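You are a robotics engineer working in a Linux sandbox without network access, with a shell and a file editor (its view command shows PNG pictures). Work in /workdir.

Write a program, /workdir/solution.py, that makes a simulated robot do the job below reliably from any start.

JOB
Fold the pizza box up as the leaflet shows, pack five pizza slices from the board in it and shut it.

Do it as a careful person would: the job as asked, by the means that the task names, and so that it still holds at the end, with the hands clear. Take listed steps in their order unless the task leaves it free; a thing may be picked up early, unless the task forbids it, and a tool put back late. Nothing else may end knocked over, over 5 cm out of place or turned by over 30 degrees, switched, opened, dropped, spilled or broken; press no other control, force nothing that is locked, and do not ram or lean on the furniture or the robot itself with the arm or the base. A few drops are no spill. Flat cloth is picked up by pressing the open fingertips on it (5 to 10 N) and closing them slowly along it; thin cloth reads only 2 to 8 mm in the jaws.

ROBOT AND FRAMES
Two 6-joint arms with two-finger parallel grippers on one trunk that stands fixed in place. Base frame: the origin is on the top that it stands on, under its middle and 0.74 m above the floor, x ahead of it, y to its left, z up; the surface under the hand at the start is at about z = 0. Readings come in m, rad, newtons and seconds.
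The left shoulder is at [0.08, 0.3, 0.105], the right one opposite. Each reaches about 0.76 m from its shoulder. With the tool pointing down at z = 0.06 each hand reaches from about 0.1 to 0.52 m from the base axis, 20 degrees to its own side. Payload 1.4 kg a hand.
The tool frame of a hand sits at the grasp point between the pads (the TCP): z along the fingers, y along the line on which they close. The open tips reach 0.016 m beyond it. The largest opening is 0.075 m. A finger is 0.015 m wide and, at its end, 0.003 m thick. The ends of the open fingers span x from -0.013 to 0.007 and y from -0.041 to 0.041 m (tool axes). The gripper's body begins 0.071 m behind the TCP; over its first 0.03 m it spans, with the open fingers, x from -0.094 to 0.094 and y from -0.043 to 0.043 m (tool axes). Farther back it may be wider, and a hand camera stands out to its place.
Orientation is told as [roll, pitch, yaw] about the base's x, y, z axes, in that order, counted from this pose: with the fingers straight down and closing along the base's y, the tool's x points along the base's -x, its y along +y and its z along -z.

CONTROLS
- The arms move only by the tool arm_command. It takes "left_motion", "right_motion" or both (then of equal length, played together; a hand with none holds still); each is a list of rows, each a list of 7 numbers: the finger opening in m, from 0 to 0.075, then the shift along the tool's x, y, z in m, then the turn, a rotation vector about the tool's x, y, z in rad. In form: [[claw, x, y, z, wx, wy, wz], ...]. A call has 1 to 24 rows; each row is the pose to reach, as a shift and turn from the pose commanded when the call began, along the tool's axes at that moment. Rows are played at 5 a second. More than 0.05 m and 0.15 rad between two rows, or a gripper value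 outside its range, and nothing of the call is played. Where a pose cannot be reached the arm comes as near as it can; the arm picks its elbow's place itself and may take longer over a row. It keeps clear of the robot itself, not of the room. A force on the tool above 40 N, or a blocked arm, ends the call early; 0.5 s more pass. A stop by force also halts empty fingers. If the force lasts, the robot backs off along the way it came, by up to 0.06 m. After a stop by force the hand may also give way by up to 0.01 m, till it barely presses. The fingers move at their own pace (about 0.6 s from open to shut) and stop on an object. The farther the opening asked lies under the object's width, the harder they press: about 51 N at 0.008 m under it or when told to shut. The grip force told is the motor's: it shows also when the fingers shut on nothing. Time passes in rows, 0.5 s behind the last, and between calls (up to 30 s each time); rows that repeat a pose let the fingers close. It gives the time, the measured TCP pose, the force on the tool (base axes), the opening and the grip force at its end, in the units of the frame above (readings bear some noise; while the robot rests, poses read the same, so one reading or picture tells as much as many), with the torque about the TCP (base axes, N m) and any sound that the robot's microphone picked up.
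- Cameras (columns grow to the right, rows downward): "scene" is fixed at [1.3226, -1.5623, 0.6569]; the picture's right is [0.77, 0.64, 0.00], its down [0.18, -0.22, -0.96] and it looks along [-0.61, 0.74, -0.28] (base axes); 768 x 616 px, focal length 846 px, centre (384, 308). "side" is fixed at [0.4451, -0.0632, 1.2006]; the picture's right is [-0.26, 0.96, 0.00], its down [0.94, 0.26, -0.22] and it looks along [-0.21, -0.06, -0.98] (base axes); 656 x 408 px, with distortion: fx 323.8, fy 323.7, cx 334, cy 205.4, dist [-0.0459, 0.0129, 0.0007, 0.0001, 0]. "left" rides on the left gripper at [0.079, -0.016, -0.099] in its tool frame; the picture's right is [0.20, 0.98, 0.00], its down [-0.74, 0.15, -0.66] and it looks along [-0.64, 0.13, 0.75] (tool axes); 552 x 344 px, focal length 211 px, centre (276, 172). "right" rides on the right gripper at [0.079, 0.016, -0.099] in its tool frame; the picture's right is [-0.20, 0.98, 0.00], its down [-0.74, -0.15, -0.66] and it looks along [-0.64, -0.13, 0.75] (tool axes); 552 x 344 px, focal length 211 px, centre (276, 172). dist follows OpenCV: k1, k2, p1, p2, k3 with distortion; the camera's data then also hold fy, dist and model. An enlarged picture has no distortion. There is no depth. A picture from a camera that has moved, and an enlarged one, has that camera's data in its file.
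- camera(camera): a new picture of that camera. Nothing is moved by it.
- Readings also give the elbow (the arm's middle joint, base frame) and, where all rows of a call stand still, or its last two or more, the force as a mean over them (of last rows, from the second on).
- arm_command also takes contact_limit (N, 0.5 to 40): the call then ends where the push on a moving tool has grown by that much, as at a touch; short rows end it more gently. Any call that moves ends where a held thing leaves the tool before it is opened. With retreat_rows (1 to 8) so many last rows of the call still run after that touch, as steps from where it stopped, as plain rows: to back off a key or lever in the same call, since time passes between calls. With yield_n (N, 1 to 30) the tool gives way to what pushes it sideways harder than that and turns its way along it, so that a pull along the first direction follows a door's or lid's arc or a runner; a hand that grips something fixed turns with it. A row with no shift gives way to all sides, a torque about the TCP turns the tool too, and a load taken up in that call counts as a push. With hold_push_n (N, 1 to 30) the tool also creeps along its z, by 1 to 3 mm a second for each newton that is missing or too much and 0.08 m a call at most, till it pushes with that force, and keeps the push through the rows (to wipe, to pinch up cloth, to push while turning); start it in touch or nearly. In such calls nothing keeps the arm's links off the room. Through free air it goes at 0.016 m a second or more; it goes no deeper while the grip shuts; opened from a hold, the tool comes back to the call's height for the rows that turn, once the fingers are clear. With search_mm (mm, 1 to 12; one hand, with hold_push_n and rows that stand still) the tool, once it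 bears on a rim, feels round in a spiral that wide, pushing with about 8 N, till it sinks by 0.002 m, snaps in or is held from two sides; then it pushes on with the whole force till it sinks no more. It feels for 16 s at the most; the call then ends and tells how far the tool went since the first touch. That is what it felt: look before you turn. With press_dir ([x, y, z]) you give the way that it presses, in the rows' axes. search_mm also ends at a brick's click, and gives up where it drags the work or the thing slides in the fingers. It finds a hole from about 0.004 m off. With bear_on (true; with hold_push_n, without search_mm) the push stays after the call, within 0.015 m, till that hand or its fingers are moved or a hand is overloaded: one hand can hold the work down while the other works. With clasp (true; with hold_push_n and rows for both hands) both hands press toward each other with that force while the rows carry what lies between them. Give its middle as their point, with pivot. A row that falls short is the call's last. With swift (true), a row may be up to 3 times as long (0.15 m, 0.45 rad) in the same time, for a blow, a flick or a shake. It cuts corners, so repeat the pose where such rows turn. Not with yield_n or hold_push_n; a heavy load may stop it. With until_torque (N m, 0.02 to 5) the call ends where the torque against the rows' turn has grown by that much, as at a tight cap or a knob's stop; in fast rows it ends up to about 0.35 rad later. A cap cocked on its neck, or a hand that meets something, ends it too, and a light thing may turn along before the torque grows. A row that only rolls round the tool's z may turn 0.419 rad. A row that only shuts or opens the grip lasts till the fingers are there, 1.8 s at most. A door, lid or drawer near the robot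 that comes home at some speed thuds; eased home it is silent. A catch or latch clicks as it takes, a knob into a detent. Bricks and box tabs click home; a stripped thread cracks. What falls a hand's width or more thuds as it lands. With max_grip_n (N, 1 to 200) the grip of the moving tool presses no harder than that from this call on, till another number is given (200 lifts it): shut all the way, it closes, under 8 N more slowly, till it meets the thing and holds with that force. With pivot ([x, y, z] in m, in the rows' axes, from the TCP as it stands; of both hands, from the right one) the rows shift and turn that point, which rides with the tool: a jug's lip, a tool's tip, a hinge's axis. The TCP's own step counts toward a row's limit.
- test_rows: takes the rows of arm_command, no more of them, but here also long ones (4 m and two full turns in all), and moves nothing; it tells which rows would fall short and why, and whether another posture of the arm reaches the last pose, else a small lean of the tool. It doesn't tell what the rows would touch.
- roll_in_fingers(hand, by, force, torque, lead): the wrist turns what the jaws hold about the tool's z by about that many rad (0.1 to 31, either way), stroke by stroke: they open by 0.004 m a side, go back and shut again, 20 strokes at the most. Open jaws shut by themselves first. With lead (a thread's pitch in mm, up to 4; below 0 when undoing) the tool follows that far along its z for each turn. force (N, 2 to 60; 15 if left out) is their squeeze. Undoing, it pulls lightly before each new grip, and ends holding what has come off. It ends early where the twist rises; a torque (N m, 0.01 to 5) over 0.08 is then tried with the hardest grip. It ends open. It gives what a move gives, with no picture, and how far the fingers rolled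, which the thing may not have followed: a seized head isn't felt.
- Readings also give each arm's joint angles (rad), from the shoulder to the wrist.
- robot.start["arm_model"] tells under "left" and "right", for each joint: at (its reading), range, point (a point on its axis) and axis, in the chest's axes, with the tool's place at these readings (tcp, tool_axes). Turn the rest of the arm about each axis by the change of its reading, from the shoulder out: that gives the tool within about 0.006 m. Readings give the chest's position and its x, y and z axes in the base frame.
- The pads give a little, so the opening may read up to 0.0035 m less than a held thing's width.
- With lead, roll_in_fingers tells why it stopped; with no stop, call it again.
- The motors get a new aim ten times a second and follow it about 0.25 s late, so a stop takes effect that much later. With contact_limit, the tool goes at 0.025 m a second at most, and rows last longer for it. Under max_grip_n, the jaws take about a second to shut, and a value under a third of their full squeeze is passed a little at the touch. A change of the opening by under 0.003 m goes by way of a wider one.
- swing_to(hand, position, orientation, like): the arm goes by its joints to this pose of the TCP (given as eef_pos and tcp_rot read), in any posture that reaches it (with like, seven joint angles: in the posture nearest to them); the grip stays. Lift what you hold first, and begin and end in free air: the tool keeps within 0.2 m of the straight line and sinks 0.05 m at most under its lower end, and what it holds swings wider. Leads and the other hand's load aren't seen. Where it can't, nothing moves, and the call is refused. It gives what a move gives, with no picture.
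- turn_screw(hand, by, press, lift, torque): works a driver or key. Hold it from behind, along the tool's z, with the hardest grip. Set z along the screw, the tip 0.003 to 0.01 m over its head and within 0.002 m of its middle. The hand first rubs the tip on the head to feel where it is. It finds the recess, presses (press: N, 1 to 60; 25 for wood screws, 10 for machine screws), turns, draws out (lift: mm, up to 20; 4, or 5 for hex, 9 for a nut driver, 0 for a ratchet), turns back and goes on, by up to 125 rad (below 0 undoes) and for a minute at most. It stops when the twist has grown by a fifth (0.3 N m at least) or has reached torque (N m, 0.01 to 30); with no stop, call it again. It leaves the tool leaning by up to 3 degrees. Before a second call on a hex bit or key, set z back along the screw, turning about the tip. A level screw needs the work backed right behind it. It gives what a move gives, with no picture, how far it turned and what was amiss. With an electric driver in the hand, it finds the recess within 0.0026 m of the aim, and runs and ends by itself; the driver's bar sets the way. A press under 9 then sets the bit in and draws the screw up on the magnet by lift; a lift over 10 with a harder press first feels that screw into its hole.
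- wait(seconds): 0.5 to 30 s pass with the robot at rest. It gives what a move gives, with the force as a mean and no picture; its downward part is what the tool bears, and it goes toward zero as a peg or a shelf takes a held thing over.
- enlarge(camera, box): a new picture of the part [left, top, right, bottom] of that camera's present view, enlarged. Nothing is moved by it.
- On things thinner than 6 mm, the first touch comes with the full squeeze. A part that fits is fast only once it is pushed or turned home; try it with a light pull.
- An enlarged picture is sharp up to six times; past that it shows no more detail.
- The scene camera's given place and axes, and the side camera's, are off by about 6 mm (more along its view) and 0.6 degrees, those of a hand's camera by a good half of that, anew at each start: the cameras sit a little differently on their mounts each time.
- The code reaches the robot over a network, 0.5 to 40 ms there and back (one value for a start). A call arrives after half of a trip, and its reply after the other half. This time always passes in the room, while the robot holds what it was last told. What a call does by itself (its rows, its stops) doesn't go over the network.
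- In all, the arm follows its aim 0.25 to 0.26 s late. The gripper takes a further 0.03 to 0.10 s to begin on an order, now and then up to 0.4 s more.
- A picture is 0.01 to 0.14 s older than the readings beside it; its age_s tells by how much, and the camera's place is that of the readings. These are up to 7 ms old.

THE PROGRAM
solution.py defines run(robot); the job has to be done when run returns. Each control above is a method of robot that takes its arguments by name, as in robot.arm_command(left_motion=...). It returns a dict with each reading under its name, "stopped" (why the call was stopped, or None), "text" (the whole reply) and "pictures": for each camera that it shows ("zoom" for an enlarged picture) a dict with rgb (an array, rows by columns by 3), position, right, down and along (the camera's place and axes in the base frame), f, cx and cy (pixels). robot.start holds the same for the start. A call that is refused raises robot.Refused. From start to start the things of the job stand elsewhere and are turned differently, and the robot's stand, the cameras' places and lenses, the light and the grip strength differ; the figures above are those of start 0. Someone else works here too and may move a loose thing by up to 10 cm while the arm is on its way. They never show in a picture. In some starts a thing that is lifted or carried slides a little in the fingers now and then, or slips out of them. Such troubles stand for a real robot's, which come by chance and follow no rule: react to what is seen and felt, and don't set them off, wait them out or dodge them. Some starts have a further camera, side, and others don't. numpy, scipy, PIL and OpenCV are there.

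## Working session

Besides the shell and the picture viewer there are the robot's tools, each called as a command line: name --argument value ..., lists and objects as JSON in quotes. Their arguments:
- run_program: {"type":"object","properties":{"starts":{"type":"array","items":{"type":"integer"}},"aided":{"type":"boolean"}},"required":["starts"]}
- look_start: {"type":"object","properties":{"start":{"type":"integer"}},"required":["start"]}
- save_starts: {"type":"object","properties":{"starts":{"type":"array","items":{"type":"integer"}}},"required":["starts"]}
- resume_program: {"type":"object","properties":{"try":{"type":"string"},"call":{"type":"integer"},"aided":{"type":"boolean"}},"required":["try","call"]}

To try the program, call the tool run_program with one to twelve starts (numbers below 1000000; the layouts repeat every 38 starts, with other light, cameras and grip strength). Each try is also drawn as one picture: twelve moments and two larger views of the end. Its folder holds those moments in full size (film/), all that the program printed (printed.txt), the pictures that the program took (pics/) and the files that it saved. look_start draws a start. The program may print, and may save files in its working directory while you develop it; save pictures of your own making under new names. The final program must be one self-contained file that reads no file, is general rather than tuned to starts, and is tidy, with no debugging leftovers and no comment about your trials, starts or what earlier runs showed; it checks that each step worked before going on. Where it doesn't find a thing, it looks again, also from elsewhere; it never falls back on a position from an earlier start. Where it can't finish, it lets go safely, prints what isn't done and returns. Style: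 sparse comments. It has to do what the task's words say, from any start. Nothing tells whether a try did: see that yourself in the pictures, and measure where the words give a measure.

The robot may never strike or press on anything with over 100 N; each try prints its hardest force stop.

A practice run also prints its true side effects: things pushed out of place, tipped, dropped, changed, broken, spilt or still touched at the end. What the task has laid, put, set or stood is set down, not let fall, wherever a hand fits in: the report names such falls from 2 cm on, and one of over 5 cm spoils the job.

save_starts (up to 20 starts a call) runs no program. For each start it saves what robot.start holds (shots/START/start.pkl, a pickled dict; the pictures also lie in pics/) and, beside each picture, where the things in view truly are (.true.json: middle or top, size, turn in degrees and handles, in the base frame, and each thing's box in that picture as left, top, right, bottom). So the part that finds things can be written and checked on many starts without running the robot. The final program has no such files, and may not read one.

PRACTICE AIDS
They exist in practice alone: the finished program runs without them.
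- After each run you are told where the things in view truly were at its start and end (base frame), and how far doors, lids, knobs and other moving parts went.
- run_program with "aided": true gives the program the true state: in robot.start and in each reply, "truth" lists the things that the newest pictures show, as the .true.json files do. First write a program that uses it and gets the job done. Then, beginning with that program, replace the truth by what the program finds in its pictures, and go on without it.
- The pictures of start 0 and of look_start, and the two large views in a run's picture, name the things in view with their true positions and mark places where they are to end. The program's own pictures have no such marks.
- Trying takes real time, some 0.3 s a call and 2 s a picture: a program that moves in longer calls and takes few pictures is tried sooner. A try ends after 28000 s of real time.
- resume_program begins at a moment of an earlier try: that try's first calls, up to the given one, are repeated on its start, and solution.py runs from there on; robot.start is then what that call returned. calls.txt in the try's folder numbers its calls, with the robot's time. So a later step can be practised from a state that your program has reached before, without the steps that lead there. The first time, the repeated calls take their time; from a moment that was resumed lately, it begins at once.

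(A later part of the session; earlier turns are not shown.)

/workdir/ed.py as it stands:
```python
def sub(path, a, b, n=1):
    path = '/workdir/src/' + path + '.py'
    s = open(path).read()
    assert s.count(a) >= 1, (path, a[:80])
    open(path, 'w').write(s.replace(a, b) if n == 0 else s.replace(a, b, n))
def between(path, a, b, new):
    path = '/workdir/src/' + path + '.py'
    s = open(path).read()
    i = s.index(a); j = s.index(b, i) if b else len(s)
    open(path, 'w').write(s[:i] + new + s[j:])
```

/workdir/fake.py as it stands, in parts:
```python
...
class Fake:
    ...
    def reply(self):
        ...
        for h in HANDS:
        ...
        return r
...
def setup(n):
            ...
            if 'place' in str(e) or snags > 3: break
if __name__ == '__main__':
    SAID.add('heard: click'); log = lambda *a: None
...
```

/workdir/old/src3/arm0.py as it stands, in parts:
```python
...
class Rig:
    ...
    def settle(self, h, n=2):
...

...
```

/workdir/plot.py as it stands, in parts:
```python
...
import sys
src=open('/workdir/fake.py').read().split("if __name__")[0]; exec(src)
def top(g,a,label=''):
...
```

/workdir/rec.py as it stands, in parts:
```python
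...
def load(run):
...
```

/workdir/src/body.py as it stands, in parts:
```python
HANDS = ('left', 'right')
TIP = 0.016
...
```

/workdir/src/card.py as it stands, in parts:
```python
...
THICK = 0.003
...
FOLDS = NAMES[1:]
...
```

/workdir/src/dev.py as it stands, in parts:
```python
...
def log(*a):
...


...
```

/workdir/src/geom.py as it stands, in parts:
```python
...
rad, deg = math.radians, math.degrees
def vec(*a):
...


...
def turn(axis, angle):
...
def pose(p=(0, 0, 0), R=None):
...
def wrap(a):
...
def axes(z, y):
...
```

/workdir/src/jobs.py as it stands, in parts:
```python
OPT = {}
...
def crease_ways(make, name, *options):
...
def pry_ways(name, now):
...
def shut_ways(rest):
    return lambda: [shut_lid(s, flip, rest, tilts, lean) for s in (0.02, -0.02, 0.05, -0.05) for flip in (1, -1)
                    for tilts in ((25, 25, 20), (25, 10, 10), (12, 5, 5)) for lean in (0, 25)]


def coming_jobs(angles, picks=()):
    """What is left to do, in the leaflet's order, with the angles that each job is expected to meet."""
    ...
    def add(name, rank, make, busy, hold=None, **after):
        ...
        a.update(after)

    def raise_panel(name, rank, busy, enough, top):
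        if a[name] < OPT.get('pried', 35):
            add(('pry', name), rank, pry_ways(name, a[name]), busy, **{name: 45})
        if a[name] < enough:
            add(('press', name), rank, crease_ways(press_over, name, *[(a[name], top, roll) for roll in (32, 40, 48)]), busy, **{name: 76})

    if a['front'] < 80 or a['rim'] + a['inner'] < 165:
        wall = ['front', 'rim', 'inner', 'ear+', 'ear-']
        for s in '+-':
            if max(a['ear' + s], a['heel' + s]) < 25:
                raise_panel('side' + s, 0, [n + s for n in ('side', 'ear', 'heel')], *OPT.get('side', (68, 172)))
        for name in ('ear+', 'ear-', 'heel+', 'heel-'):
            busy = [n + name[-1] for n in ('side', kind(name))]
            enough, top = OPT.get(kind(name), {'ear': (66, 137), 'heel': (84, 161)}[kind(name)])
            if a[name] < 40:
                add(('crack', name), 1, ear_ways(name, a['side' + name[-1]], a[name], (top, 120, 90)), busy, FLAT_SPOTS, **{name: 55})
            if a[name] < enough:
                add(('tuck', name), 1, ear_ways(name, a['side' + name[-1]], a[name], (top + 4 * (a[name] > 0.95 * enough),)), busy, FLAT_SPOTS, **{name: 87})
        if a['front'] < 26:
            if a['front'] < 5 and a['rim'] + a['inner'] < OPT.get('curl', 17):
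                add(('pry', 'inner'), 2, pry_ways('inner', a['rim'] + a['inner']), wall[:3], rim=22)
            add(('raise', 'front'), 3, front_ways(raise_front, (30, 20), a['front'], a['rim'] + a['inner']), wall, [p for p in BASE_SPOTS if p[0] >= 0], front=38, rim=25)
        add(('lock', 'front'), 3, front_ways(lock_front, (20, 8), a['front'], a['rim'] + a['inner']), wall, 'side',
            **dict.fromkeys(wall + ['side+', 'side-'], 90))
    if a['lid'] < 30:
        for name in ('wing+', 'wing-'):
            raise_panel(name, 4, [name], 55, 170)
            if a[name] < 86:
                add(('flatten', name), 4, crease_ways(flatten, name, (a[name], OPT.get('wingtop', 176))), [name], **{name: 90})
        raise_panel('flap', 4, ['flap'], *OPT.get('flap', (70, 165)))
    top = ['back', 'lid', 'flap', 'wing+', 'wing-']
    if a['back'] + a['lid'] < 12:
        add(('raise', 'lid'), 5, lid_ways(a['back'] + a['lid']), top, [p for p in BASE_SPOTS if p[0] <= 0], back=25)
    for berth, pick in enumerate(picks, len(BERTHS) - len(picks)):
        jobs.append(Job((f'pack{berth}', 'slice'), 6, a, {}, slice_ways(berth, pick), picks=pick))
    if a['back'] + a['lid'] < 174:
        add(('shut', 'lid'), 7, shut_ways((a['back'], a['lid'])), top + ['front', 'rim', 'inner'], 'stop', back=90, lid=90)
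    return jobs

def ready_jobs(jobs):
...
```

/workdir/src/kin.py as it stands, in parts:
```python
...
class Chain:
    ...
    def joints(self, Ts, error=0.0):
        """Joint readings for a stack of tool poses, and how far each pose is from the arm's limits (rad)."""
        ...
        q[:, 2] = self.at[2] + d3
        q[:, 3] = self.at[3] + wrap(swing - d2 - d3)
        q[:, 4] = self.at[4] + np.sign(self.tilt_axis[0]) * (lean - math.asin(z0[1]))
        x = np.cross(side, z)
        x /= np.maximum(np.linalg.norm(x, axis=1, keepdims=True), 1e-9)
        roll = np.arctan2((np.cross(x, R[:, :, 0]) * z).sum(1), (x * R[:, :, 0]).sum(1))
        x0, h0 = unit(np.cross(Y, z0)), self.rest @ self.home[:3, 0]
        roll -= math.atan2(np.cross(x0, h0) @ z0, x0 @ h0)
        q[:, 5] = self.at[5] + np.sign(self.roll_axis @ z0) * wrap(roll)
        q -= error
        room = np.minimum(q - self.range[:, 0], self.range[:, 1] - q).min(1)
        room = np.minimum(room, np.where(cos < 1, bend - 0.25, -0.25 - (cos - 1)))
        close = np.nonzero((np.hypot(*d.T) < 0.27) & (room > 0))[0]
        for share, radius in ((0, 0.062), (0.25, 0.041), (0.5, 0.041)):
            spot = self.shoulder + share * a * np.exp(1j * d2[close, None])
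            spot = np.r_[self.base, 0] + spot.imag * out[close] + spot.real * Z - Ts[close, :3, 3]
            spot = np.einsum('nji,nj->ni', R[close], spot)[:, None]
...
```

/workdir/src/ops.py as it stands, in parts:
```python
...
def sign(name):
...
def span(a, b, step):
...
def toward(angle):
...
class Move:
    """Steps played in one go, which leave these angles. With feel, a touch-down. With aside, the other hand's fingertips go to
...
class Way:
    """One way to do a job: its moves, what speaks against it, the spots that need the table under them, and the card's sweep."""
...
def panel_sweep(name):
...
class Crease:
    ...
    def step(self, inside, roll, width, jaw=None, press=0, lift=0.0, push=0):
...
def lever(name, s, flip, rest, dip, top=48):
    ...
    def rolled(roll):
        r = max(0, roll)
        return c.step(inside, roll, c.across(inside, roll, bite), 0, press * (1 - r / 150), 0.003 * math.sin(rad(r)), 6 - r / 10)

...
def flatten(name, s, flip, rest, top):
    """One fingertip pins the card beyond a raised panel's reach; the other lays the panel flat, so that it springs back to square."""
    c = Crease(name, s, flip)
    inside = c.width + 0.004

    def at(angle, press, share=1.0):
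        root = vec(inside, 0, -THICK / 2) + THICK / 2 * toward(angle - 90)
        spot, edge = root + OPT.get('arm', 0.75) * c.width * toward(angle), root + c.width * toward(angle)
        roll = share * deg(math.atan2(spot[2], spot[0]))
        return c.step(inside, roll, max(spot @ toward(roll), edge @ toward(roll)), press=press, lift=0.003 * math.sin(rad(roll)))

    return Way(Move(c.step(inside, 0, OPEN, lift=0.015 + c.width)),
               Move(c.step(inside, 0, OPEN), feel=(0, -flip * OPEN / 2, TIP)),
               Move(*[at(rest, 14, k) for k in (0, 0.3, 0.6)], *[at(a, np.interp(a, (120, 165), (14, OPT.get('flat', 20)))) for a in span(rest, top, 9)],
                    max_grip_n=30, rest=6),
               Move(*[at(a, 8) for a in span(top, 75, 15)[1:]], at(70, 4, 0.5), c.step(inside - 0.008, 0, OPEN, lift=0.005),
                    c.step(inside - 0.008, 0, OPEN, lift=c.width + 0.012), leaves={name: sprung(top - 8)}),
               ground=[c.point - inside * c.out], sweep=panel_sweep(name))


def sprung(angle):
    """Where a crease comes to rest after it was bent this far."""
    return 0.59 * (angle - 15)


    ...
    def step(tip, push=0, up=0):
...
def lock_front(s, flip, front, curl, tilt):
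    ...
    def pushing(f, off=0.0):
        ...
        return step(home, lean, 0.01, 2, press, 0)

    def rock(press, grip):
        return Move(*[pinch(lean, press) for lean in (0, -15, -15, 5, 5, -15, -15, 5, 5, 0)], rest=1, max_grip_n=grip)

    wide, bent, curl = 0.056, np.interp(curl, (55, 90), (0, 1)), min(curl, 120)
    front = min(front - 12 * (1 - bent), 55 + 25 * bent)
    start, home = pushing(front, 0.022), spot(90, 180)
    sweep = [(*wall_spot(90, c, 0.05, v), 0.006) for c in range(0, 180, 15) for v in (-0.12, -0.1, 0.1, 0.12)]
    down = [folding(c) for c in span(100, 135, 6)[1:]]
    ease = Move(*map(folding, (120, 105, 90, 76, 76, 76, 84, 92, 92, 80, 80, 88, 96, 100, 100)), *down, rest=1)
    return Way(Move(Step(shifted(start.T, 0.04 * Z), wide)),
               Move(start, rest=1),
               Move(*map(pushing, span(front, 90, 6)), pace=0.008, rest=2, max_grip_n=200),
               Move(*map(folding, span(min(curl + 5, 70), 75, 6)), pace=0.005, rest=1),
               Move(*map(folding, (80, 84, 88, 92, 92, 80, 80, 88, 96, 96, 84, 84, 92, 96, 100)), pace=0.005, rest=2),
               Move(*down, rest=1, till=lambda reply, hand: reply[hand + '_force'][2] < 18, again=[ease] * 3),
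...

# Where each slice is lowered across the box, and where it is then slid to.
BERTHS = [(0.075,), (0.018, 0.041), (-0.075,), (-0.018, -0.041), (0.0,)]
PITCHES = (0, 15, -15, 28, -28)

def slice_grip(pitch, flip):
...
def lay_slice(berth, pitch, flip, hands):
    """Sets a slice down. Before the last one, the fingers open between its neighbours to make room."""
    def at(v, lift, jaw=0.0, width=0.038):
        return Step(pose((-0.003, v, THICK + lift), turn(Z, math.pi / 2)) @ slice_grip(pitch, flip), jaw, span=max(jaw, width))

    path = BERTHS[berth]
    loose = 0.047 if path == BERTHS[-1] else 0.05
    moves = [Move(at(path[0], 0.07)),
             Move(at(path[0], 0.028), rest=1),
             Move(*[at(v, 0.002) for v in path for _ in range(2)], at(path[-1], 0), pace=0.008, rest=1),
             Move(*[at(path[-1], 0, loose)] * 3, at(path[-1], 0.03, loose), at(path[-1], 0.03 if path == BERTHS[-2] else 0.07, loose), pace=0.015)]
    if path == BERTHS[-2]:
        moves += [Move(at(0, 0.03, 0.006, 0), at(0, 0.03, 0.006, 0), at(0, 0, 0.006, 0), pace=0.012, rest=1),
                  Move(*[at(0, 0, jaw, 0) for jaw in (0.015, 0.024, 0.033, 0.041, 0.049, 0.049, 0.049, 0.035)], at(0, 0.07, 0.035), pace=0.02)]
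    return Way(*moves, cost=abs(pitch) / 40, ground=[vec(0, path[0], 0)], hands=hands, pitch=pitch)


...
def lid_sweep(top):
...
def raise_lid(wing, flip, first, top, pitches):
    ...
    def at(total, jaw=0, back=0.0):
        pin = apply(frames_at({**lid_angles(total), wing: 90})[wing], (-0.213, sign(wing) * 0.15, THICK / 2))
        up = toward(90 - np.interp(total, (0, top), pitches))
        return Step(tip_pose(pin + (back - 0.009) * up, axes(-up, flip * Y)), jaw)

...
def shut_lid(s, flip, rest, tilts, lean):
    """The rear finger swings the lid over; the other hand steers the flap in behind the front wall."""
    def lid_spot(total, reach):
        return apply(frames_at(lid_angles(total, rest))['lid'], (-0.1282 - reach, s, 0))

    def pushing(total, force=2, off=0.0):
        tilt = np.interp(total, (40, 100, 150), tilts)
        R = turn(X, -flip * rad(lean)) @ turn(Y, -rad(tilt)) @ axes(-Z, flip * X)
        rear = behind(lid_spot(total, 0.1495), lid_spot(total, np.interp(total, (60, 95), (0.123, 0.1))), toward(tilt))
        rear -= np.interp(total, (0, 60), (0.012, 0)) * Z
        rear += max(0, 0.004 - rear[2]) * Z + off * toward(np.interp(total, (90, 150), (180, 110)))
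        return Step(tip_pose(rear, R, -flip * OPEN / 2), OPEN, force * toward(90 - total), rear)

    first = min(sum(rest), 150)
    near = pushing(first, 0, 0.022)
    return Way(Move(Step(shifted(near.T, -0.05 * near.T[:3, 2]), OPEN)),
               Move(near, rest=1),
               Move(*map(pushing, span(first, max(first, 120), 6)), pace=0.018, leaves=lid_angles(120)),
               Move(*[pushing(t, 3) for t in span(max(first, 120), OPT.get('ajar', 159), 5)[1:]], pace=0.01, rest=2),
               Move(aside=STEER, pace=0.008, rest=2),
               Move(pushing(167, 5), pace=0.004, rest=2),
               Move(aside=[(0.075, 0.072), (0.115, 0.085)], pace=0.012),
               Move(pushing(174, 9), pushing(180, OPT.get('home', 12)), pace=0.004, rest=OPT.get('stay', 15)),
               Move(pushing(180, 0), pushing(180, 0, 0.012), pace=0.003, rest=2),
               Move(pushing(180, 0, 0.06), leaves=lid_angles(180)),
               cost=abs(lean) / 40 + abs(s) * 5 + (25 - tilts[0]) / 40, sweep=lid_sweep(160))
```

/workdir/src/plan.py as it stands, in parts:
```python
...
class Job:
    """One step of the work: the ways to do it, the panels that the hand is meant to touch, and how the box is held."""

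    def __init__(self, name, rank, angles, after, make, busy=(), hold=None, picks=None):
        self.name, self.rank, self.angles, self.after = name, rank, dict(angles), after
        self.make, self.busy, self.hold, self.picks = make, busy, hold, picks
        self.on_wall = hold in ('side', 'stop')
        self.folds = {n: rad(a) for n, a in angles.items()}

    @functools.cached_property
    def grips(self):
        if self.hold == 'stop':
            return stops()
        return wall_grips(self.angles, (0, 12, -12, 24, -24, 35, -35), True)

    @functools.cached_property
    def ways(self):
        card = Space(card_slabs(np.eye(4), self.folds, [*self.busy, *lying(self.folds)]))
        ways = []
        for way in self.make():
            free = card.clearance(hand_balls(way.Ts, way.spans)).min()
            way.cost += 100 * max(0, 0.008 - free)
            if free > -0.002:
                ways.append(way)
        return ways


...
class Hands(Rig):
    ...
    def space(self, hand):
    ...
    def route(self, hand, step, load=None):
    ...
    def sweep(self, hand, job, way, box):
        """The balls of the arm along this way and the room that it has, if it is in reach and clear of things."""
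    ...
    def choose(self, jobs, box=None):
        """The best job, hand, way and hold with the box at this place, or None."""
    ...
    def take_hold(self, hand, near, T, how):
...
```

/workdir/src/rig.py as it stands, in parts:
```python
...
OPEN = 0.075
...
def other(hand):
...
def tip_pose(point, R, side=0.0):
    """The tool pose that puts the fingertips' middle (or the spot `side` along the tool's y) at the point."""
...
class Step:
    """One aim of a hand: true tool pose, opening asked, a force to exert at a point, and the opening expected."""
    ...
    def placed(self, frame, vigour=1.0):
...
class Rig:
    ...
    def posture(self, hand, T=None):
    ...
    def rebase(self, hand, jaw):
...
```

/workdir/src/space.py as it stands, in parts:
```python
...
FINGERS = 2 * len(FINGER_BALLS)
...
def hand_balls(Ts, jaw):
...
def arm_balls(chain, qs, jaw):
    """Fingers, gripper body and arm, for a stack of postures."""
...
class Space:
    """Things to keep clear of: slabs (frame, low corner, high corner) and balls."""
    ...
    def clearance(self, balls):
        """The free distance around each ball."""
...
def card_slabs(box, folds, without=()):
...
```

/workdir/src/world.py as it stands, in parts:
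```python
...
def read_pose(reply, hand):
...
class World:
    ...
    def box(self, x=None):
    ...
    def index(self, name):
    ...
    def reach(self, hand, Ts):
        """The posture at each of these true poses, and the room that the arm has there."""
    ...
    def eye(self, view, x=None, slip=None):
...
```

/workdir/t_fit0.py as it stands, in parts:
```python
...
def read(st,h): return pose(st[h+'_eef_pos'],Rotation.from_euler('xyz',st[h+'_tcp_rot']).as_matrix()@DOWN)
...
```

```bash
cd /workdir && cat > seg.sh <<'EOF'
#!/bin/bash
# seg.sh run pattern [nth]
awk -v p="$2" -v k="${3:-1}" '/^#/{f=0; if (index($0,p)) {n++; if (n==k) f=1}} f' runs/$1/log.txt | grep -v "TEXT" | sed -E 's/ cpu [0-9.]+//; s/stopped: stopped in //; s/the force on the tool passed its limit//; s/\(the readings.*//' | grep -v '^SNAG stopped' | cut -c1-130
EOF
chmod +x seg.sh; ./seg.sh 045_start52 "('flatten', 'wing-')" 1; ./seg.sh 045_start52 "('flatten', 'wing-')" 2;  ./seg.sh 045_start43 "('flatten', 'wing+')" 1; ./seg.sh 045_start45 "('flatten', 'wing-')" 1; ./seg.sh 045_start41 "('flatten', 'wing+')" 1; ./seg.sh 045_start43 "('lock'" 1;  ./seg.sh 045_start39 "('lock'" 1
```

```text
# ('flatten', 'wing-') left cost 0.0 call 374 t=576
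   check 0.51 moved [ 0.3 -1.2] err [0.4 0.6]
  l tip=-197,-115,1 w=75 e=0,0,0 F=-1,-3,10 g=0 
  l tip=-196,-95,3 w=18 e=-1,3,-1 F=0,-2,21 g=7 box=346,-38,2 -76 t0 wing-=110
  l tip=-191,-122,53 w=75 e=-1,-0,-1 F=0,-1,-1 g=0 box=356,-34,2 -76 t0 wing-=71
   fit 0.56 err [-0.5  0.8] 0.2  tip= 
# ('flatten', 'wing-') left cost 0.0 call 385 t=592
   check 0.56 moved [-0.2 -0.1] err [-0.7  0.7]
  l tip=-197,-114,1 w=75 e=0,0,0 F=-1,-3,14 g=0 
  l tip=-195,-89,2 w=19 e=-1,2,-1 F=3,-3,21 g=14 box=359,-35,2 -76 t0 wing-=168
  l tip=-190,-120,54 w=75 e=-1,-0,-1 F=1,0,-1 g=0 box=361,-34,2 -77 t0 wing-=92
   fit 0.55 err [0.1 1.7] 0.4  tip= 
# ('flatten', 'wing+') left cost 0.0 call 369 t=614
   check 0.49 moved [1.6 0.2] err [-1.2 -2.1]
  l tip=-196,117,2 w=74 e=0,0,0 F=3,-1,10 g=0 
  l tip=-196,98,1 w=23 e=3,-2,1 F=2,-0,26 g=11 box=274,-60,2 -37 t0 wing+=95
  l tip=-189,123,53 w=75 e=-0,-1,0 F=1,-0,-2 g=0 box=268,-66,2 -37 t0 wing+=58
   fit 0.51 err [-0.8 -0.2] 0.2  tip= 
# ('flatten', 'wing-') right cost 0.0 call 451 t=780
   check 0.55 moved [ 3.2 -2.4] err [1.3 1.4]
  r tip=-214,-114,1 w=74 e=0,0,0 F=3,0,12 g=0 
   row 24 (right hand): the held thing left the tool; the commanded pose is now the measured one
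  r tip=-213,-98,-2 w=14 e=-4,-2,-0 F=1,-0,27 g=0 box=449,-137,2 32 t0 wing-=96
  r tip=-213,-128,52 w=75 e=-1,-1,-1 F=1,0,-1 g=0 box=442,-129,2 32 t0 wing-=70
   fit 0.57 err [0.5 1.1] 0.0  tip= 
# ('flatten', 'wing+') right cost 0.0 call 358 t=602
   check 0.42 moved [1.9 2.1] err [0.  0.2]
  r tip=-233,115,2 w=74 e=0,0,0 F=-1,3,13 g=0 
  r tip=-236,89,1 w=14 e=0,2,1 F=1,2,32 g=0 box=343,99,2 74 t0 wing+=172
  r tip=-229,122,53 w=75 e=1,0,1 F=0,0,-0 g=0 box=344,98,2 74 t0 wing+=98
   fit 0.41 err [ 1.7 -1. ] 0.2  tip= 
  hold l tip=76,1,29 w=9 e=0,0,0 F=-3,1,1 g=39 
# ('lock', 'front') left cost 0.4 call 231 t=403
  hold r tip=-31,-126,24 w=2 e=-0,1,-0 F=3,0,1 g=43 box=345,8,2 66 t0 ear-=79 front=28 side-=87
   check 0.39 moved [0.9 2.3] err [ 0.7 -0.7]
  l tip=214,72,31 w=57 e=-1,0,-0 F=-0,-0,2 g=0 
  l tip=87,72,77 w=56 e=-4,2,0 F=2,2,2 g=0 box=343,3,2 68 t0 ear+=91 ear-=89 front=83 inner=7 rim=34
  l tip=67,71,59 w=56 e=-2,1,-0 F=3,3,10 g=0 ear+=120 front=91 inner=13 rim=60 side+=72
  l tip=65,71,47 w=56 e=-1,1,-0 F=3,2,10 g=0 rim=83 side+=90 side-=89
   row 7 (left hand):  at 44 N 
   fit 0.4 err [-0.6 -1.8] -0.6  tip= rim=85
# ('lock', 'front') left cost 0.2 call 242 t=424
  hold r tip=-16,-125,24 w=2 e=-0,1,-0 F=-4,-1,-0 g=54 box=274,-143,2 -257 t0 ear-=77 front=25 side-=87
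   check 0.43 moved [-4.4 -1.6] err [0.4 0.5]
  l tip=217,37,30 w=56 e=0,0,-0 F=0,0,1 g=0 box=273,-143,2 -257 t0 
  l tip=78,34,80 w=56 e=-5,-1,0 F=-1,5,0 g=0 box=276,-147,2 -256 t0 ear+=98 ear-=89 front=88 inner=5 rim=40
  l tip=63,32,59 w=56 e=-2,-1,0 F=0,2,8 g=0 ear+=111 front=91 inner=14 rim=64 side+=81
  l tip=62,30,42 w=56 e=-1,-1,1 F=1,-2,7 g=0 ear+=98 rim=89 side+=90 side-=89
  l tip=57,32,22 w=41 e=-1,-1,0 F=1,0,6 g=2 box=277,-146,2 -256 t0 ear+=92 inner=36 rim=96
   row 5 (left hand): the held thing left the tool; the commanded pose is now the measured one
  l tip=63,33,16 w=29 e=-1,-1,1 F=0,1,2 g=3 box=279,-146,2 -256 t0 ear+=90 inner=56
  l tip=68,36,14 w=9 e=-2,0,1 F=-1,5,1 g=55 box=277,-149,4 -255 t2 inner=98 rim=83
  l tip=68,36,14 w=9 e=-2,0,1 F=-1,5,1 g=55 
  l tip=70,34,68 w=34 e=-1,-0,0 F=1,-1,-1 g=0 box=277,-149,4 -256 t2 
   fit 0.5 err [-0.6  3. ] 0.7  tip= 
```

```bash
cd /workdir && for k in 1 2 3 4; do ./seg.sh 045_start49 "('pry', 'side+')" $k; done;  for k in 2 4; do ./seg.sh 045_start52 "('pry', 'side+')" $k; done; ./seg.sh 045_start39 "('pry', 'wing-')" 2; ./seg.sh 045_start77 "('pry', 'wing-')" 2; ./seg.sh 045_start41 "('pry', 'side-')" 3; ./seg.sh 045_start41 "('pry', 'side-')" 1
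```

```text
# ('pry', 'side+') left cost 0.0 call 61 t=96
   check 0.74 moved [ 0.4 -9.8] err [-1.6  1.2]
  l tip=40,146,0 w=75 e=0,0,0 F=-0,0,11 g=0 
  l tip=39,149,-2 w=75 e=2,0,-0 F=1,-1,30 g=0 
   row 4 (left hand):  at 40 N 
   fit 0.77 err [-4.6  1.5] -0.3  tip= 
# ('pry', 'side+') left cost 0.2 call 82 t=119
   check 0.67 moved [ 0.2 -2.6] err [-1.  2.]
  l tip=40,146,0 w=74 e=0,0,0 F=4,-0,18 g=0 
  l tip=41,148,-1 w=74 e=2,0,1 F=-0,-7,26 g=0 
  l tip=42,144,-1 w=64 e=2,0,1 F=-1,3,24 g=13 box=254,171,2 6 t0 
  l tip=43,111,11 w=28 e=-5,-2,2 F=-0,2,6 g=0 box=254,163,2 4 t0 
  l tip=42,155,63 w=75 e=1,-0,1 F=-0,-0,-2 g=0 
   fit 0.73 err [-4.6 -1.3] -1.3  tip= 
# ('pry', 'side+') left cost 0.2 call 93 t=133
   check 0.62 moved [3.5 2.3] err [-1.1  1. ]
  l tip=-1,145,0 w=75 e=0,0,0 F=2,-2,17 g=0 
  l tip=0,147,-1 w=74 e=2,0,1 F=0,-6,19 g=0 
  l tip=0,144,-1 w=64 e=2,0,1 F=-1,5,21 g=14 box=254,166,2 4 t0 
  l tip=4,109,11 w=27 e=-5,-3,2 F=-1,-0,6 g=0 box=253,151,2 1 t0 
  l tip=5,159,62 w=75 e=2,-1,2 F=-0,0,-0 g=0 box=252,153,2 1 t0 
   fit 0.56 err [-3.9 -2.8] -1.1  tip= 
# ('pry', 'side+') left cost 0.0 call 104 t=145
   check 0.7 moved [2.4 2.9] err [-1.4  0.1]
  l tip=41,146,-0 w=75 e=0,0,0 F=1,-1,9 g=0 
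  l tip=42,148,-2 w=74 e=2,-0,0 F=0,-2,27 g=0 
  l tip=41,143,-2 w=66 e=1,-0,0 F=1,5,27 g=14 box=252,155,2 1 t0 
  l tip=42,115,11 w=29 e=-4,-1,1 F=-1,4,7 g=0 box=251,152,2 0 t0 side+=3
  l tip=44,157,60 w=75 e=2,-1,1 F=1,-1,-1 g=0 box=252,152,2 0 t0 
   fit 0.63 err [-5.2 -2.6] -1.1  tip= 
# ('pry', 'side+') left cost 0.0 call 102 t=178
   check 0.64 moved [ 1.  -0.7] err [0.6 1.8]
  l tip=38,138,-1 w=74 e=0,0,0 F=0,0,11 g=0 box=201,58,2 -150 t0 
  l tip=37,137,-8 w=74 e=2,0,-1 F=-2,6,26 g=0 
  l tip=38,137,-8 w=63 e=1,0,-1 F=5,-8,28 g=13 
   row 3 (left hand):  at 40 N 
   fit 0.67 err [0.2 1.2] 0.2  tip= side+=5
# ('pry', 'side+') left cost 0.0 call 126 t=200
   check 0.77 moved [ 2.5 -2.9] err [0.3 1.5]
  l tip=-40,134,0 w=75 e=0,0,0 F=1,-1,11 g=0 side+=-0
  l tip=-40,134,-2 w=75 e=1,1,-0 F=-2,4,23 g=0 
  l tip=-40,131,-4 w=61 e=1,1,-0 F=4,-4,24 g=4 box=187,80,2 -150 t0 
   row 1 (left hand):  at 40 N 
   fit 0.78 err [-1.4  1.8] -0.1  tip= side+=10
# ('pry', 'wing-') right cost 0.0 call 303 t=511
   check 0.53 moved [ 1.9 -1.1] err [0.2 0.8]
  r tip=-191,-127,-0 w=75 e=0,0,0 F=3,1,10 g=0 
  r tip=-190,-126,-6 w=75 e=1,2,-0 F=-5,-0,28 g=0 
  r tip=-190,-121,-7 w=71 e=1,2,-1 F=5,1,29 g=10 box=268,-143,2 -253 t0 
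   row 11 (right hand):  at 45 N 
   fit 0.6 err [-3.1 -0.1] 0.4  tip= wing-=41
# ('pry', 'wing-') right cost 0.0 call 317 t=516
   check 0.24 moved [0. 0.] err [-0.7 11.8]
  r tip=-191,-125,1 w=75 e=0,0,0 F=-2,1,8 g=0 box=334,-208,7 89 t1 back=-7
  r tip=-190,-125,-3 w=75 e=1,2,0 F=-3,0,26 g=0 box=334,-208,6 89 t1 inner=108 lid=7 rim=72
  r tip=-190,-113,-5 w=60 e=2,3,-0 F=5,1,28 g=2 wing-=53
   row 11 (right hand):  at 52 N 
   fit 0.01 err [0. 0.] 0.0  tip= back=-0 inner=106 lid=1 wing-=130
  hold r tip=-3,-125,27 w=2 e=-1,0,0 F=2,-1,2 g=34 box=324,-204,2 86 t0 wing-=73
# ('pry', 'side-') left cost 0.0 call 57 t=89
   check 0.69 moved [ 0.3 -1.4] err [ 0.9 -2.5]
  l tip=-1,-132,-0 w=75 e=0,0,0 F=2,-3,6 g=0 side-=24
  l tip=-0,-132,-4 w=75 e=1,1,1 F=-3,2,27 g=0 
  l tip=-1,-127,-5 w=73 e=1,2,1 F=4,-6,28 g=8 
   row 11 (left hand):  at 46 N 
   fit 0.82 err [-0.7  2.2] 0.9  tip= side-=46
# ('pry', 'side-') left cost 0.0 call 36 t=58
   check 0.71 moved [ 0.4 -0.6] err [ 0.4 -0.6]
  l tip=-2,-140,-1 w=75 e=0,0,0 F=-2,-0,12 g=0 box=221,90,2 43 t0 
  l tip=-2,-138,-6 w=74 e=1,1,0 F=-4,5,26 g=0 
  l tip=-2,-138,-9 w=62 e=0,1,1 F=0,-3,26 g=13 
  l tip=-3,-109,6 w=29 e=3,4,-1 F=-3,0,17 g=0 box=215,98,2 42 t0 side-=3
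  l tip=-2,-169,64 w=75 e=-3,-3,0 F=-1,1,0 g=0 box=216,98,2 42 t0 
   fit 0.59 err [-3.1  0.6] 1.3  tip= 
```

```bash
cd /workdir && for k in 1 2 3; do ./seg.sh 045_start87 "('tuck', 'ear+')" $k; done; grep -n "TEXT" runs/045_start87/log.txt | cut -c1-260 | tail -5; ./seg.sh 045_start49 "('raise', 'lid')" 1; for n in 0 2 3 4 5 6 7 8 9 10 11 12 13 15 16 17 18 19; do echo "$n: $(grep -c '^#' f$n.txt) drags; $(tail -n 1 f$n.txt | cut -c1-90)"; done
```

```text
# ('tuck', 'ear+') left cost 0.4 call 169 t=232
   check 0.48 moved [-0.1  0.6] err [-0.6  1.2]
  l tip=93,98,45 w=40 e=1,1,-0 F=0,0,1 g=0 
  l tip=95,98,44 w=2 e=1,0,-0 F=-1,1,-0 g=50 
SNAG out of reach
   fit 0.61 err [-1.5  1.7] -0.4  tip= ear+=49 side+=73
# ('tuck', 'ear+') left cost 1.6 call 181 t=248
  hold r tip=-45,-76,0 w=0 e=-0,0,-0 F=0,0,20 g=39 box=250,175,2 2 t0 
SNAG no free path
   fit 0.64 err [0.1 2.1] -0.2  tip= ear+=58 heel+=0 side+=20
# ('tuck', 'ear+') left cost 0.8 call 193 t=269
  hold r tip=-47,-75,1 w=0 e=-0,0,-0 F=-0,-1,18 g=38 box=254,173,2 1 t0 
   check 0.43 moved [ 0.9 -0.6] err [0.9 1.4]
  l tip=62,131,29 w=59 e=3,-2,-2 F=3,3,5 g=10 ear+=99 side+=28
  l tip=62,128,29 w=58 e=6,-2,-2 F=-1,8,-0 g=10 side+=30
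  l tip=106,158,62 w=57 e=0,-0,0 F=-1,-0,-2 g=0 ear+=59 side+=19
   fit 0.37 err [-1.   2.7] -0.7  tip= 
  hold l tip=-3,-125,28 w=2 e=0,1,0 F=-0,1,0 g=50 box=255,178,2 1 t0 side-=89
106:   TEXT left hand out of reach, approached as far as the arm can: row 4 (row 4: joint 6 at its end (1 is at the shoulder); short by 0.021 m and 0.0 rad)
139:   TEXT stops so far: 3, the hardest at 40 N
140:   TEXT stopped in row 3 (right hand): the force on the tool passed its limit at 40 N (the readings are from after the stop); the commanded pose is now the measured one
171:   TEXT left hand out of reach, approached as far as the arm can: row 1 (row 1: the arm would meet the robot's body; short by 0.006 m and 0.0 rad)
174:   TEXT left hand out of reach, approached as far as the arm can: row 1 (row 1: the arm would meet the robot's body; short by 0.007 m and 0.0 rad)
# ('raise', 'lid') right cost 1.4 call 423 t=643
  hold l tip=-48,68,-0 w=0 e=0,0,-0 F=0,0,23 g=38 box=346,-36,2 -50 t0 
SNAG no free path
   fit 0.14 err [-3.9 -3.6] -0.4  tip= 
   slices 5 []
0: 5 drags; DONE 596 cpu 71
2: 3 drags; SNAG no place for the box [('lock', 'front')]
3: 7 drags; DONE 565 cpu 78
4: 7 drags; DONE 582 cpu 60
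5: 4 drags; DONE 519 cpu 53
6: 7 drags; DONE 570 cpu 66
7: 7 drags; DONE 600 cpu 62
8: 2 drags; SNAG no place for the box [('lock', 'front')]
9: 3 drags; SNAG no place for the box [('lock', 'front')]
10: 5 drags; SNAG no place for the box [('pack3', 'slice')]
11: 4 drags; DONE 547 cpu 52
12: 1 drags; SNAG no place for the box [('lock', 'front')]
13: 2 drags; SNAG no place for the box [('lock', 'front')]
15: 1 drags; SNAG no place for the box [('lock', 'front')]
16: 6 drags; DONE 523 cpu 76
17: 4 drags; DONE 570 cpu 50
18: 5 drags; SNAG no place for the box [('pack1', 'slice')]
19: 1 drags; SNAG no place for the box [('lock', 'front')]
```

```bash
cd /workdir && python3 - <<'EOF'
import rec,numpy as np
np.set_printoptions(suppress=True,precision=2,linewidth=200)
R=rec.load('045_start87')
print(np.array(R['start']['arm_model']['left']['range']).T)
for c in R['record']:
    r=c['reply']
    if 238<=r['time']<=262 and ('left_motion' in c['args'] or c['name']=='swing_to'):
        T={t['name'].replace('pizza box ',''):t for t in r.get('truth',[])}
        print(round(r['time'],1),c['name'][:5],len(c['args'].get('left_motion',[])),np.array(r['left_joint angles']),(np.array(r['left_eef_pos'])*1e3).round(),np.array(r['left_force']).round(),round(r['left_width']*1e3),[round(T[k]['now']) for k in('right side','right front ear') if k in T])
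EOF
```

```text
[[-2.58 -1.54  0.    0.03 -1.54  0.03 -2.06]
 [ 3.02  2.06  0.    3.05  1.54  3.11  2.06]]
238.7 arm_c 24 [-0.23  0.14  0.    1.92  1.24  1.19  0.64] [307. 270.  94.] [3. 1. 2.] 40 [75, 63]
241.0 arm_c 9 [-0.4   0.1   0.    2.04  1.18  1.07  1.67] [340. 290.  89.] [ 0.  0. -0.] 40 [75, 63]
242.3 arm_c 3 [-0.34  0.13  0.    2.13  1.02  1.07  1.74] [345. 276.  59.] [0. 0. 1.] 40 [75, 63]
244.9 arm_c 5 [-0.34  0.13  0.    2.14  1.01  1.07  1.75] [346. 276.  58.] [-1.  1. -0.] 2 [75, 62]
246.0 arm_c 24 [-0.36  0.09  0.    2.19  0.97  1.05  2.03] [351. 286.  55.] [ 2. -2.  0.] 2 [73, 47]
246.8 arm_c 18 [-0.37  0.09  0.    2.19  1.01  1.05  2.04] [345. 286.  54.] [-0. -1. -1.] 22 [73, 49]
250.4 swing 0 [-0.37  0.09  0.    2.19  1.01  1.05  2.04] [344. 286.  54.] [-0. -0.  0.] 22 [73, 49]
260.4 swing 0 [-0.37  0.09  0.    2.19  1.11  1.03 -1.96] [288. 335.  20.] [-3. -2.  8.] 22 [0, 76]
```

```bash
cd /workdir && python3 - <<'EOF'
import rec,numpy as np
np.set_printoptions(suppress=True,precision=3,linewidth=200)
R=rec.load('045_start87')
for c in R['record']:
    r=c['reply']
    if 245.5<=r['time']<=247 and 'left_motion' in c['args']:
        print(round(r['time'],1)); print(np.array(c['args']['left_motion'])[[0,1,2,3,4,8,12,17]]); print([ (k,v) for k,v in r.items() if 'reach' in k or 'allow' in k])
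    if c['name']=='swing_to' and 245<r['time']<262: print(r['time'],c['args'])
EOF
grep -n "('tuck', 'ear+')" -A6 runs/045_start49/log.txt | cut -c1-140
```

```text
246.0
[[ 0.    -0.005 -0.002 -0.     0.004  0.001 -0.145]
 [ 0.    -0.009 -0.003 -0.     0.008  0.001 -0.289]
 [ 0.    -0.014 -0.005 -0.     0.013  0.002 -0.434]
 [ 0.    -0.018 -0.006 -0.     0.017  0.002 -0.579]
 [ 0.    -0.023 -0.008 -0.     0.021  0.003 -0.723]
 [ 0.    -0.041 -0.014 -0.001  0.038  0.005 -1.302]
 [ 0.    -0.059 -0.02  -0.001  0.055  0.007 -1.881]
 [ 0.    -0.073 -0.025 -0.001  0.067  0.004 -2.316]]
[('left hand out of reach, approached as far as the arm can', 'row 3 (row 3: joint 6 at its end (1 is at the shoulder); short by 0.002 m and 0.105 rad)'), ("left joints allow a turn about the tool's z of", [4.363, 0.0])]
246.8
[[ 0.022 -0.005 -0.002  0.     0.    -0.    -0.148]
 [ 0.022 -0.009 -0.005  0.     0.    -0.    -0.296]
 [ 0.022 -0.014 -0.007  0.     0.    -0.    -0.445]
 [ 0.022 -0.019 -0.009  0.     0.    -0.    -0.593]
 [ 0.022 -0.024 -0.012  0.     0.    -0.    -0.741]
 [ 0.022 -0.042 -0.021  0.     0.    -0.    -1.334]
 [ 0.022 -0.061 -0.03   0.     0.    -0.    -1.927]
 [ 0.022 -0.064 -0.022 -0.056 -0.008 -0.001 -2.299]]
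[('left hand out of reach, approached as far as the arm can', 'row 1 (row 1: joint 6 at its end (1 is at the shoulder); short by 0.004 m and 0.14 rad)'), ("left joints allow a turn about the tool's z of", [4.363, 0.0])]
250.4 {'hand': 'right', 'position': [0.21044423006262192, 0.09212880181868105, 0.07572220377940307], 'orientation': [0.0418466923410461, -0.04348636195961264, 2.909058111413742], 'like': [1.2924497194002083, 0.6261881767680932, 0.0, 1.1901812420915918, 1.3689221245588061, 1.529312379934937, -1.6184500324369555]}
260.4 {'hand': 'left', 'position': [0.31354146393770127, 0.34733152615664253, 0.01593952279537955], 'orientation': [0.09570796320684316, -0.5280067830098152, -1.6450269754889897], 'like': [-0.3707951196613908, 0.09313138448732314, 0.0, 2.185061833362659, 1.0129902816344671, 1.054405026709389, -2.0294894428531642]}
111:# ('tuck', 'ear+') left cost 0.8 call 186 t=260 cpu 0.3
112-   check 0.71 moved [2.3 1.8] err [0.3 3.1]
113-  l tip=55,120,27 w=29 e=-0,-0,-0 F=2,-0,-0 g=0 ear+=140 side+=79
114-  l tip=54,111,28 w=38 e=0,-1,-0 F=-1,1,-0 g=0 ear+=129 side+=83
115-  l tip=108,128,61 w=43 e=-0,-1,0 F=1,-0,-1 g=0 ear+=72 side+=72
116-   fit 0.67 err [-2.1  3.9] -0.2  tip= 
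117-  hold l tip=-2,-126,29 w=2 e=0,0,0 F=1,-2,0 g=50 box=243,130,2 -5 t0 side-=90
```

```bash
cd /workdir && python3 - <<'EOF'
import pickle,numpy as np
for n in (0,1,5,11,14):
    s=pickle.load(open(f'shots/{n}/start.pkl','rb'))
    print(n,[np.round(s['arm_model'][h]['at'],2).tolist() for h in('left','right')])
import rec
s=rec.load('045_start87')['start']; print([np.round(s['arm_model'][h]['at'],2).tolist() for h in('left','right')])
EOF
```

```text
0 [[0.0, 0.43, 0.0, 1.27, 1.43, 1.56, 0.01], [0.01, 0.43, 0.0, 1.27, 1.43, 1.57, 0.01]]
1 [[0.0, 0.43, 0.0, 1.32, 1.38, 1.56, 0.01], [0.0, 0.43, 0.0, 1.27, 1.44, 1.56, 0.01]]
5 [[-1.03, 0.02, 0.0, 1.79, 1.34, 1.58, -1.02], [0.0, 0.43, 0.0, 1.27, 1.43, 1.56, 0.01]]
11 [[-1.37, 0.02, 0.0, 1.76, 1.36, 1.57, -1.36], [0.0, 0.43, 0.0, 1.27, 1.43, 1.56, -0.0]]
14 [[0.0, 0.43, 0.0, 1.35, 1.35, 1.56, 0.01], [0.0, 0.43, 0.0, 1.27, 1.43, 1.56, 0.01]]
[[-1.37, 0.02, 0.0, 1.76, 1.37, 1.57, -1.36], [0.0, 0.43, 0.0, 1.27, 1.43, 1.56, -0.0]]
```

```bash
cd /workdir && mkdir -p old/v045 && cp src/*.py old/v045/ && cat > /tmp/e.py <<'EOF'
from ed import *
sub('kin', "q[:, 5] = self.at[5] + np.sign(self.roll_axis @ z0) * wrap(roll)", "q[:, 5] = wrap(self.at[5] + np.sign(self.roll_axis @ z0) * roll)")
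sub('ops', "press * (1 - r / 150), 0.003", "press * np.interp(r, (4, 20, 48), (1, 0.72, 0.6)), 0.003")
between('ops', "    inside = c.width + 0.004\n", "def sprung(angle):", '''    inside = min(c.width + 0.004, 0.068 - c.width * math.cos(rad(rest)))

    def outer(angle, share):
        return vec(inside, 0, -THICK / 2) + THICK / 2 * toward(angle - 90) + share * c.width * toward(angle)

    def at(angle, press, share=1.0):
        roll = share * min(deg(math.atan2(*outer(a, 0.7)[::-2])) for a in (angle, angle - 25))
        tip = outer(angle, 0) @ toward(angle - 90) / math.sin(rad(angle - roll))
        return c.step(inside, roll, max(tip, outer(angle, 1) @ toward(roll)), press=press, lift=0.003 * math.sin(rad(roll)))

    return Way(Move(c.step(inside, 0, OPEN, lift=0.015 + c.width)),
               Move(c.step(inside, 0, OPEN), feel=(0, -flip * OPEN / 2, TIP)),
               Move(*[at(rest, 14, k) for k in (0, 0.5)], *[at(a, np.interp(a, (120, 165), (14, 20))) for a in span(rest, top, 7)],
                    max_grip_n=30, rest=5),
               Move(*[at(a, 8) for a in span(top, 75, 15)[1:]], at(70, 4, 0.5), c.step(inside - 0.008, 0, OPEN, lift=0.005),
                    c.step(inside - 0.008, 0, OPEN, lift=c.width + 0.012), leaves={name: sprung(top)}),
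               ground=[c.point - inside * c.out], sweep=panel_sweep(name))


''')
sub('ops', "for v in (-0.12, -0.1, 0.1, 0.12)]", "for v in np.linspace(-0.12, 0.12, 17)]")
between('ops', "# Where each slice is lowered", "PITCHES =", '''# Where each slice is lowered across the box, and where it is then slid to, up to its neighbour.
BERTHS = [(-0.078, -0.086), (-0.022, -0.044), (0.02, -0.002), (0.064, 0.04), (0.091, 0.083)]
''')
between('ops', '''    """Sets a slice down. Before''', "@functools.cache\ndef lid_sweep", '''    """Slides a slice up to the last one with the fingertips just above that, and lets it settle."""
    def at(v, lift, jaw=0.0):
        return Step(pose((-0.003, v, THICK + lift), turn(Z, math.pi / 2)) @ slice_grip(pitch, flip), jaw, span=max(jaw, 0.038))

    (first, last), low = BERTHS[berth], 0.012 if berth else 0.001
    return Way(Move(at(first, 0.07)),
               Move(at(first, 0.028), rest=1),
               Move(at(first, low), at(first, low), at(last, low), pace=0.006, rest=2),
               Move(*[at(last, low, 0.048)] * 3, at(last, 0.04, 0.048), at(last, 0.07, 0.048), pace=0.015),
               cost=abs(pitch) / 40, ground=[vec(0, last, 0)], hands=hands, pitch=pitch)


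def lid_angles(total, rest=(0, 0)):
    """How the back wall's crease and the lid's share a turn, from where they rest."""
    lid = max(total - 89, rest[1] + 12 * np.clip((total - sum(rest)) / (101 - rest[0]), 0, 1) ** 2)
    return {'back': total - lid, 'lid': lid}


''')
sub('ops', "{**lid_angles(total), wing: 90}", "{**lid_angles(total), wing: 93}")
sub('ops', "up = toward(90 - np.interp(total, (0, top), pitches))\n        return Step(tip_pose(pin + (back - 0.009) * up, axes(-up, flip * Y)), jaw)",
           "up = toward(90 - np.interp(total, (0, top), pitches))\n        return Step(tip_pose(pin + (back - 0.009) * up, axes(-up + 0.05 * sign(wing) * Y, flip * Y)), jaw)")
sub('ops', "np.interp(total, (60, 95), (0.123, 0.1))", "np.interp(total - rest[1], (60, 92, 160), (0.123, 0.088, 0.112))")
sub('ops', '''    near = pushing(first, 0, 0.022)
''', '''    near = pushing(first, 0, 0.022)
    free = min(Space(card_slabs(np.eye(4), {**{n: rad(a) for n, a in lid_angles(t, rest).items()}, 'flap': 1.1}))
               .clearance(hand_balls(pushing(t).T, OPEN)[FINGERS:]).min() for t in span(max(first, 60), 160, 15))
''')
sub('ops', "cost=abs(lean) / 40 + abs(s) * 5 + (25 - tilts[0]) / 40, sweep=lid_sweep(160))", "cost=abs(lean) / 40 + abs(s) * 5 + (25 - tilts[1]) / 40 + (100 * max(0, 0.015 - free) if free > 0.004 else np.inf),\n               sweep=lid_sweep(160))")
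sub('plan', "            if free > -0.002:\n", "            if free > -0.002 and way.cost < np.inf:\n")
sub('jobs', "for s in (0.02, -0.02, 0.05, -0.05) for flip in (1, -1)\n                    for tilts in ((25, 25, 20), (25, 10, 10), (12, 5, 5)) for lean in (0, 25)]",
            "for s in (0.02, -0.02, 0.05, -0.05, 0.075, -0.075) for flip in (1, -1)\n                    for tilts in ((28, 25, 20), (25, 10, 10), (22, 0, 0)) for lean in (0, 12, 25, -15)]")
between('jobs', "    def raise_panel(", "    if a['front'] < 80", '''    def raise_panel(name, rank, busy, enough, square=0):
        if a[name] < 33:
            add(('pry', name), rank, pry_ways(name, a[name]), busy, **{name: 45})
        if a[name] < enough:
            add(('press', name), rank, crease_ways(press_over, name, *[(a[name], 170, roll) for roll in (32, 40, 48)]), busy, **{name: 76})
        if a[name] < square:
            add(('flatten', name), rank, crease_ways(flatten, name, (a[name], OPT.get('top', 171))), busy, **{name: 91})

''')
sub('jobs', "*OPT.get('side', (68, 172)))", "60, OPT.get('square', 84))")
between('jobs', "            raise_panel(name, 4, [name], 55, 170)", "    top = ['back'", '''            raise_panel(name, 4, [name], 58, 87)
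        raise_panel('flap', 4, ['flap'], 70)
''')
sub('jobs', "wall, 'side',\n", "wall, OPT.get('lockhold') or [(u, v) for u in (-0.03, -0.005) for v in (-0.08, -0.04, 0, 0.04, 0.08)],\n")
EOF
python3 /tmp/e.py && cat > t_state.py <<'EOF'
"""Planner state from a recorded run: state(run, layout, call) -> g, angles"""
import sys,rec
src=open('/workdir/fake.py').read().split("if __name__")[0]; exec(src)
log=lambda *a: None
def state(run,n,call):
    R=rec.load(run); v=[v for v in R['views'] if v['call']<=call][-1]
    g=setup(n); g.robot.start=R['start']; g.world.x=v['x'].copy()
    for h in HANDS: g.robot.T[h]=read_pose(v['reply'],h); g.robot.w[h]=v['reply'][h+'_width']
    g.now=g.robot.reply()
    for h in HANDS: g.rebase(h,g.robot.w[h])
    return g,{k:v['truth']['folds'].get(k,0.) for k in FOLDS}
if __name__=='__main__':
    np.set_printoptions(precision=2)
    g,a=state('045_start49',11,423)
    jobs=coming_jobs(a,[]); c=g.choose(ready_jobs(jobs)); job,h,way=c[:3]; print(job.name,h,way.cost)
    g.take_hold(other(h),*c[4],job.hold)
    st=way.steps[0].placed(g.world.box()); qa,qb=g.posture(h),g.posture(h,st.T); print(qa,qb,g.world.chain[h].joints([g.aim[h].T,st.T])[1])
    sp=g.space(h); print([sp.clearance(arm_balls(g.world.chain[h],q,0.075)).min() for q in(qa,qb)], g.route(h,st))
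EOF
python3 t_state.py
```

```text
Traceback (most recent call last):
  File "/workdir/t_state.py", line 15, in <module>
    jobs=coming_jobs(a,[]); c=g.choose(ready_jobs(jobs)); job,h,way=c[:3]; print(job.name,h,way.cost)
                                                                    ~^^^^
TypeError: 'NoneType' object is not subscriptable
```

```bash
cd /workdir && cat > t_a.py <<'EOF'
exec(open('t_state.py').read().split("if __name__=='__main__'")[0])
np.set_printoptions(precision=2)
g,a=state('045_start49',11,424)
print({k:round(v) for k,v in a.items()}, g.world.x[:3])
jobs=coming_jobs(a,[]); job=jobs[0]; print(job.name,len(job.ways))
for way in job.ways:
    for h in HANDS:
        q,room=g.world.reach(h,g.world.box()@way.Ts)
        if room.min()>0:
            st=way.steps[0].placed(g.world.box()); qa,qb=g.posture(h),g.posture(h,st.T)
            sp=g.space(h)
            print(h,round(way.cost,2),room.min().round(2),bool(g.sweep(h,job,way,g.world.box())),qa,qb,[sp.clearance(arm_balls(g.world.chain[h],q,0.075)).min().round(3) for q in(qa,qb)], g.route(h,st) is not None)
EOF
python3 t_a.py
```

```text
{'front': 90, 'rim': 80, 'inner': 99, 'back': 0, 'lid': 0, 'flap': 82, 'side+': 90, 'ear+': 90, 'heel+': 90, 'wing+': 93, 'side-': 89, 'ear-': 90, 'heel-': 86, 'wing-': 96} [ 0.36 -0.04 -0.88]
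('raise', 'lid') 16
right 0.6 0.14 True [ 0.54  0.73  0.97  1.42  1.57 -0.17] [1.06 0.14 1.98 0.93 1.23 1.95] [np.float64(0.037), np.float64(-0.076)] False
right 1.4 0.14 True [ 0.54  0.73  0.97  1.42  1.57 -0.17] [1.06 0.14 1.98 0.93 1.23 1.95] [np.float64(0.037), np.float64(-0.076)] False
right 1.2 0.23 True [ 0.54  0.73  0.97  1.42  1.57 -0.17] [ 1.45  0.48  1.43  1.27  1.54 -0.81] [np.float64(0.037), np.float64(-0.09)] False
right 1.4 0.26 True [ 0.54  0.73  0.97  1.42  1.57 -0.17] [ 1.29  0.24  1.75  0.99  1.26 -0.95] [np.float64(0.037), np.float64(-0.097)] False
```

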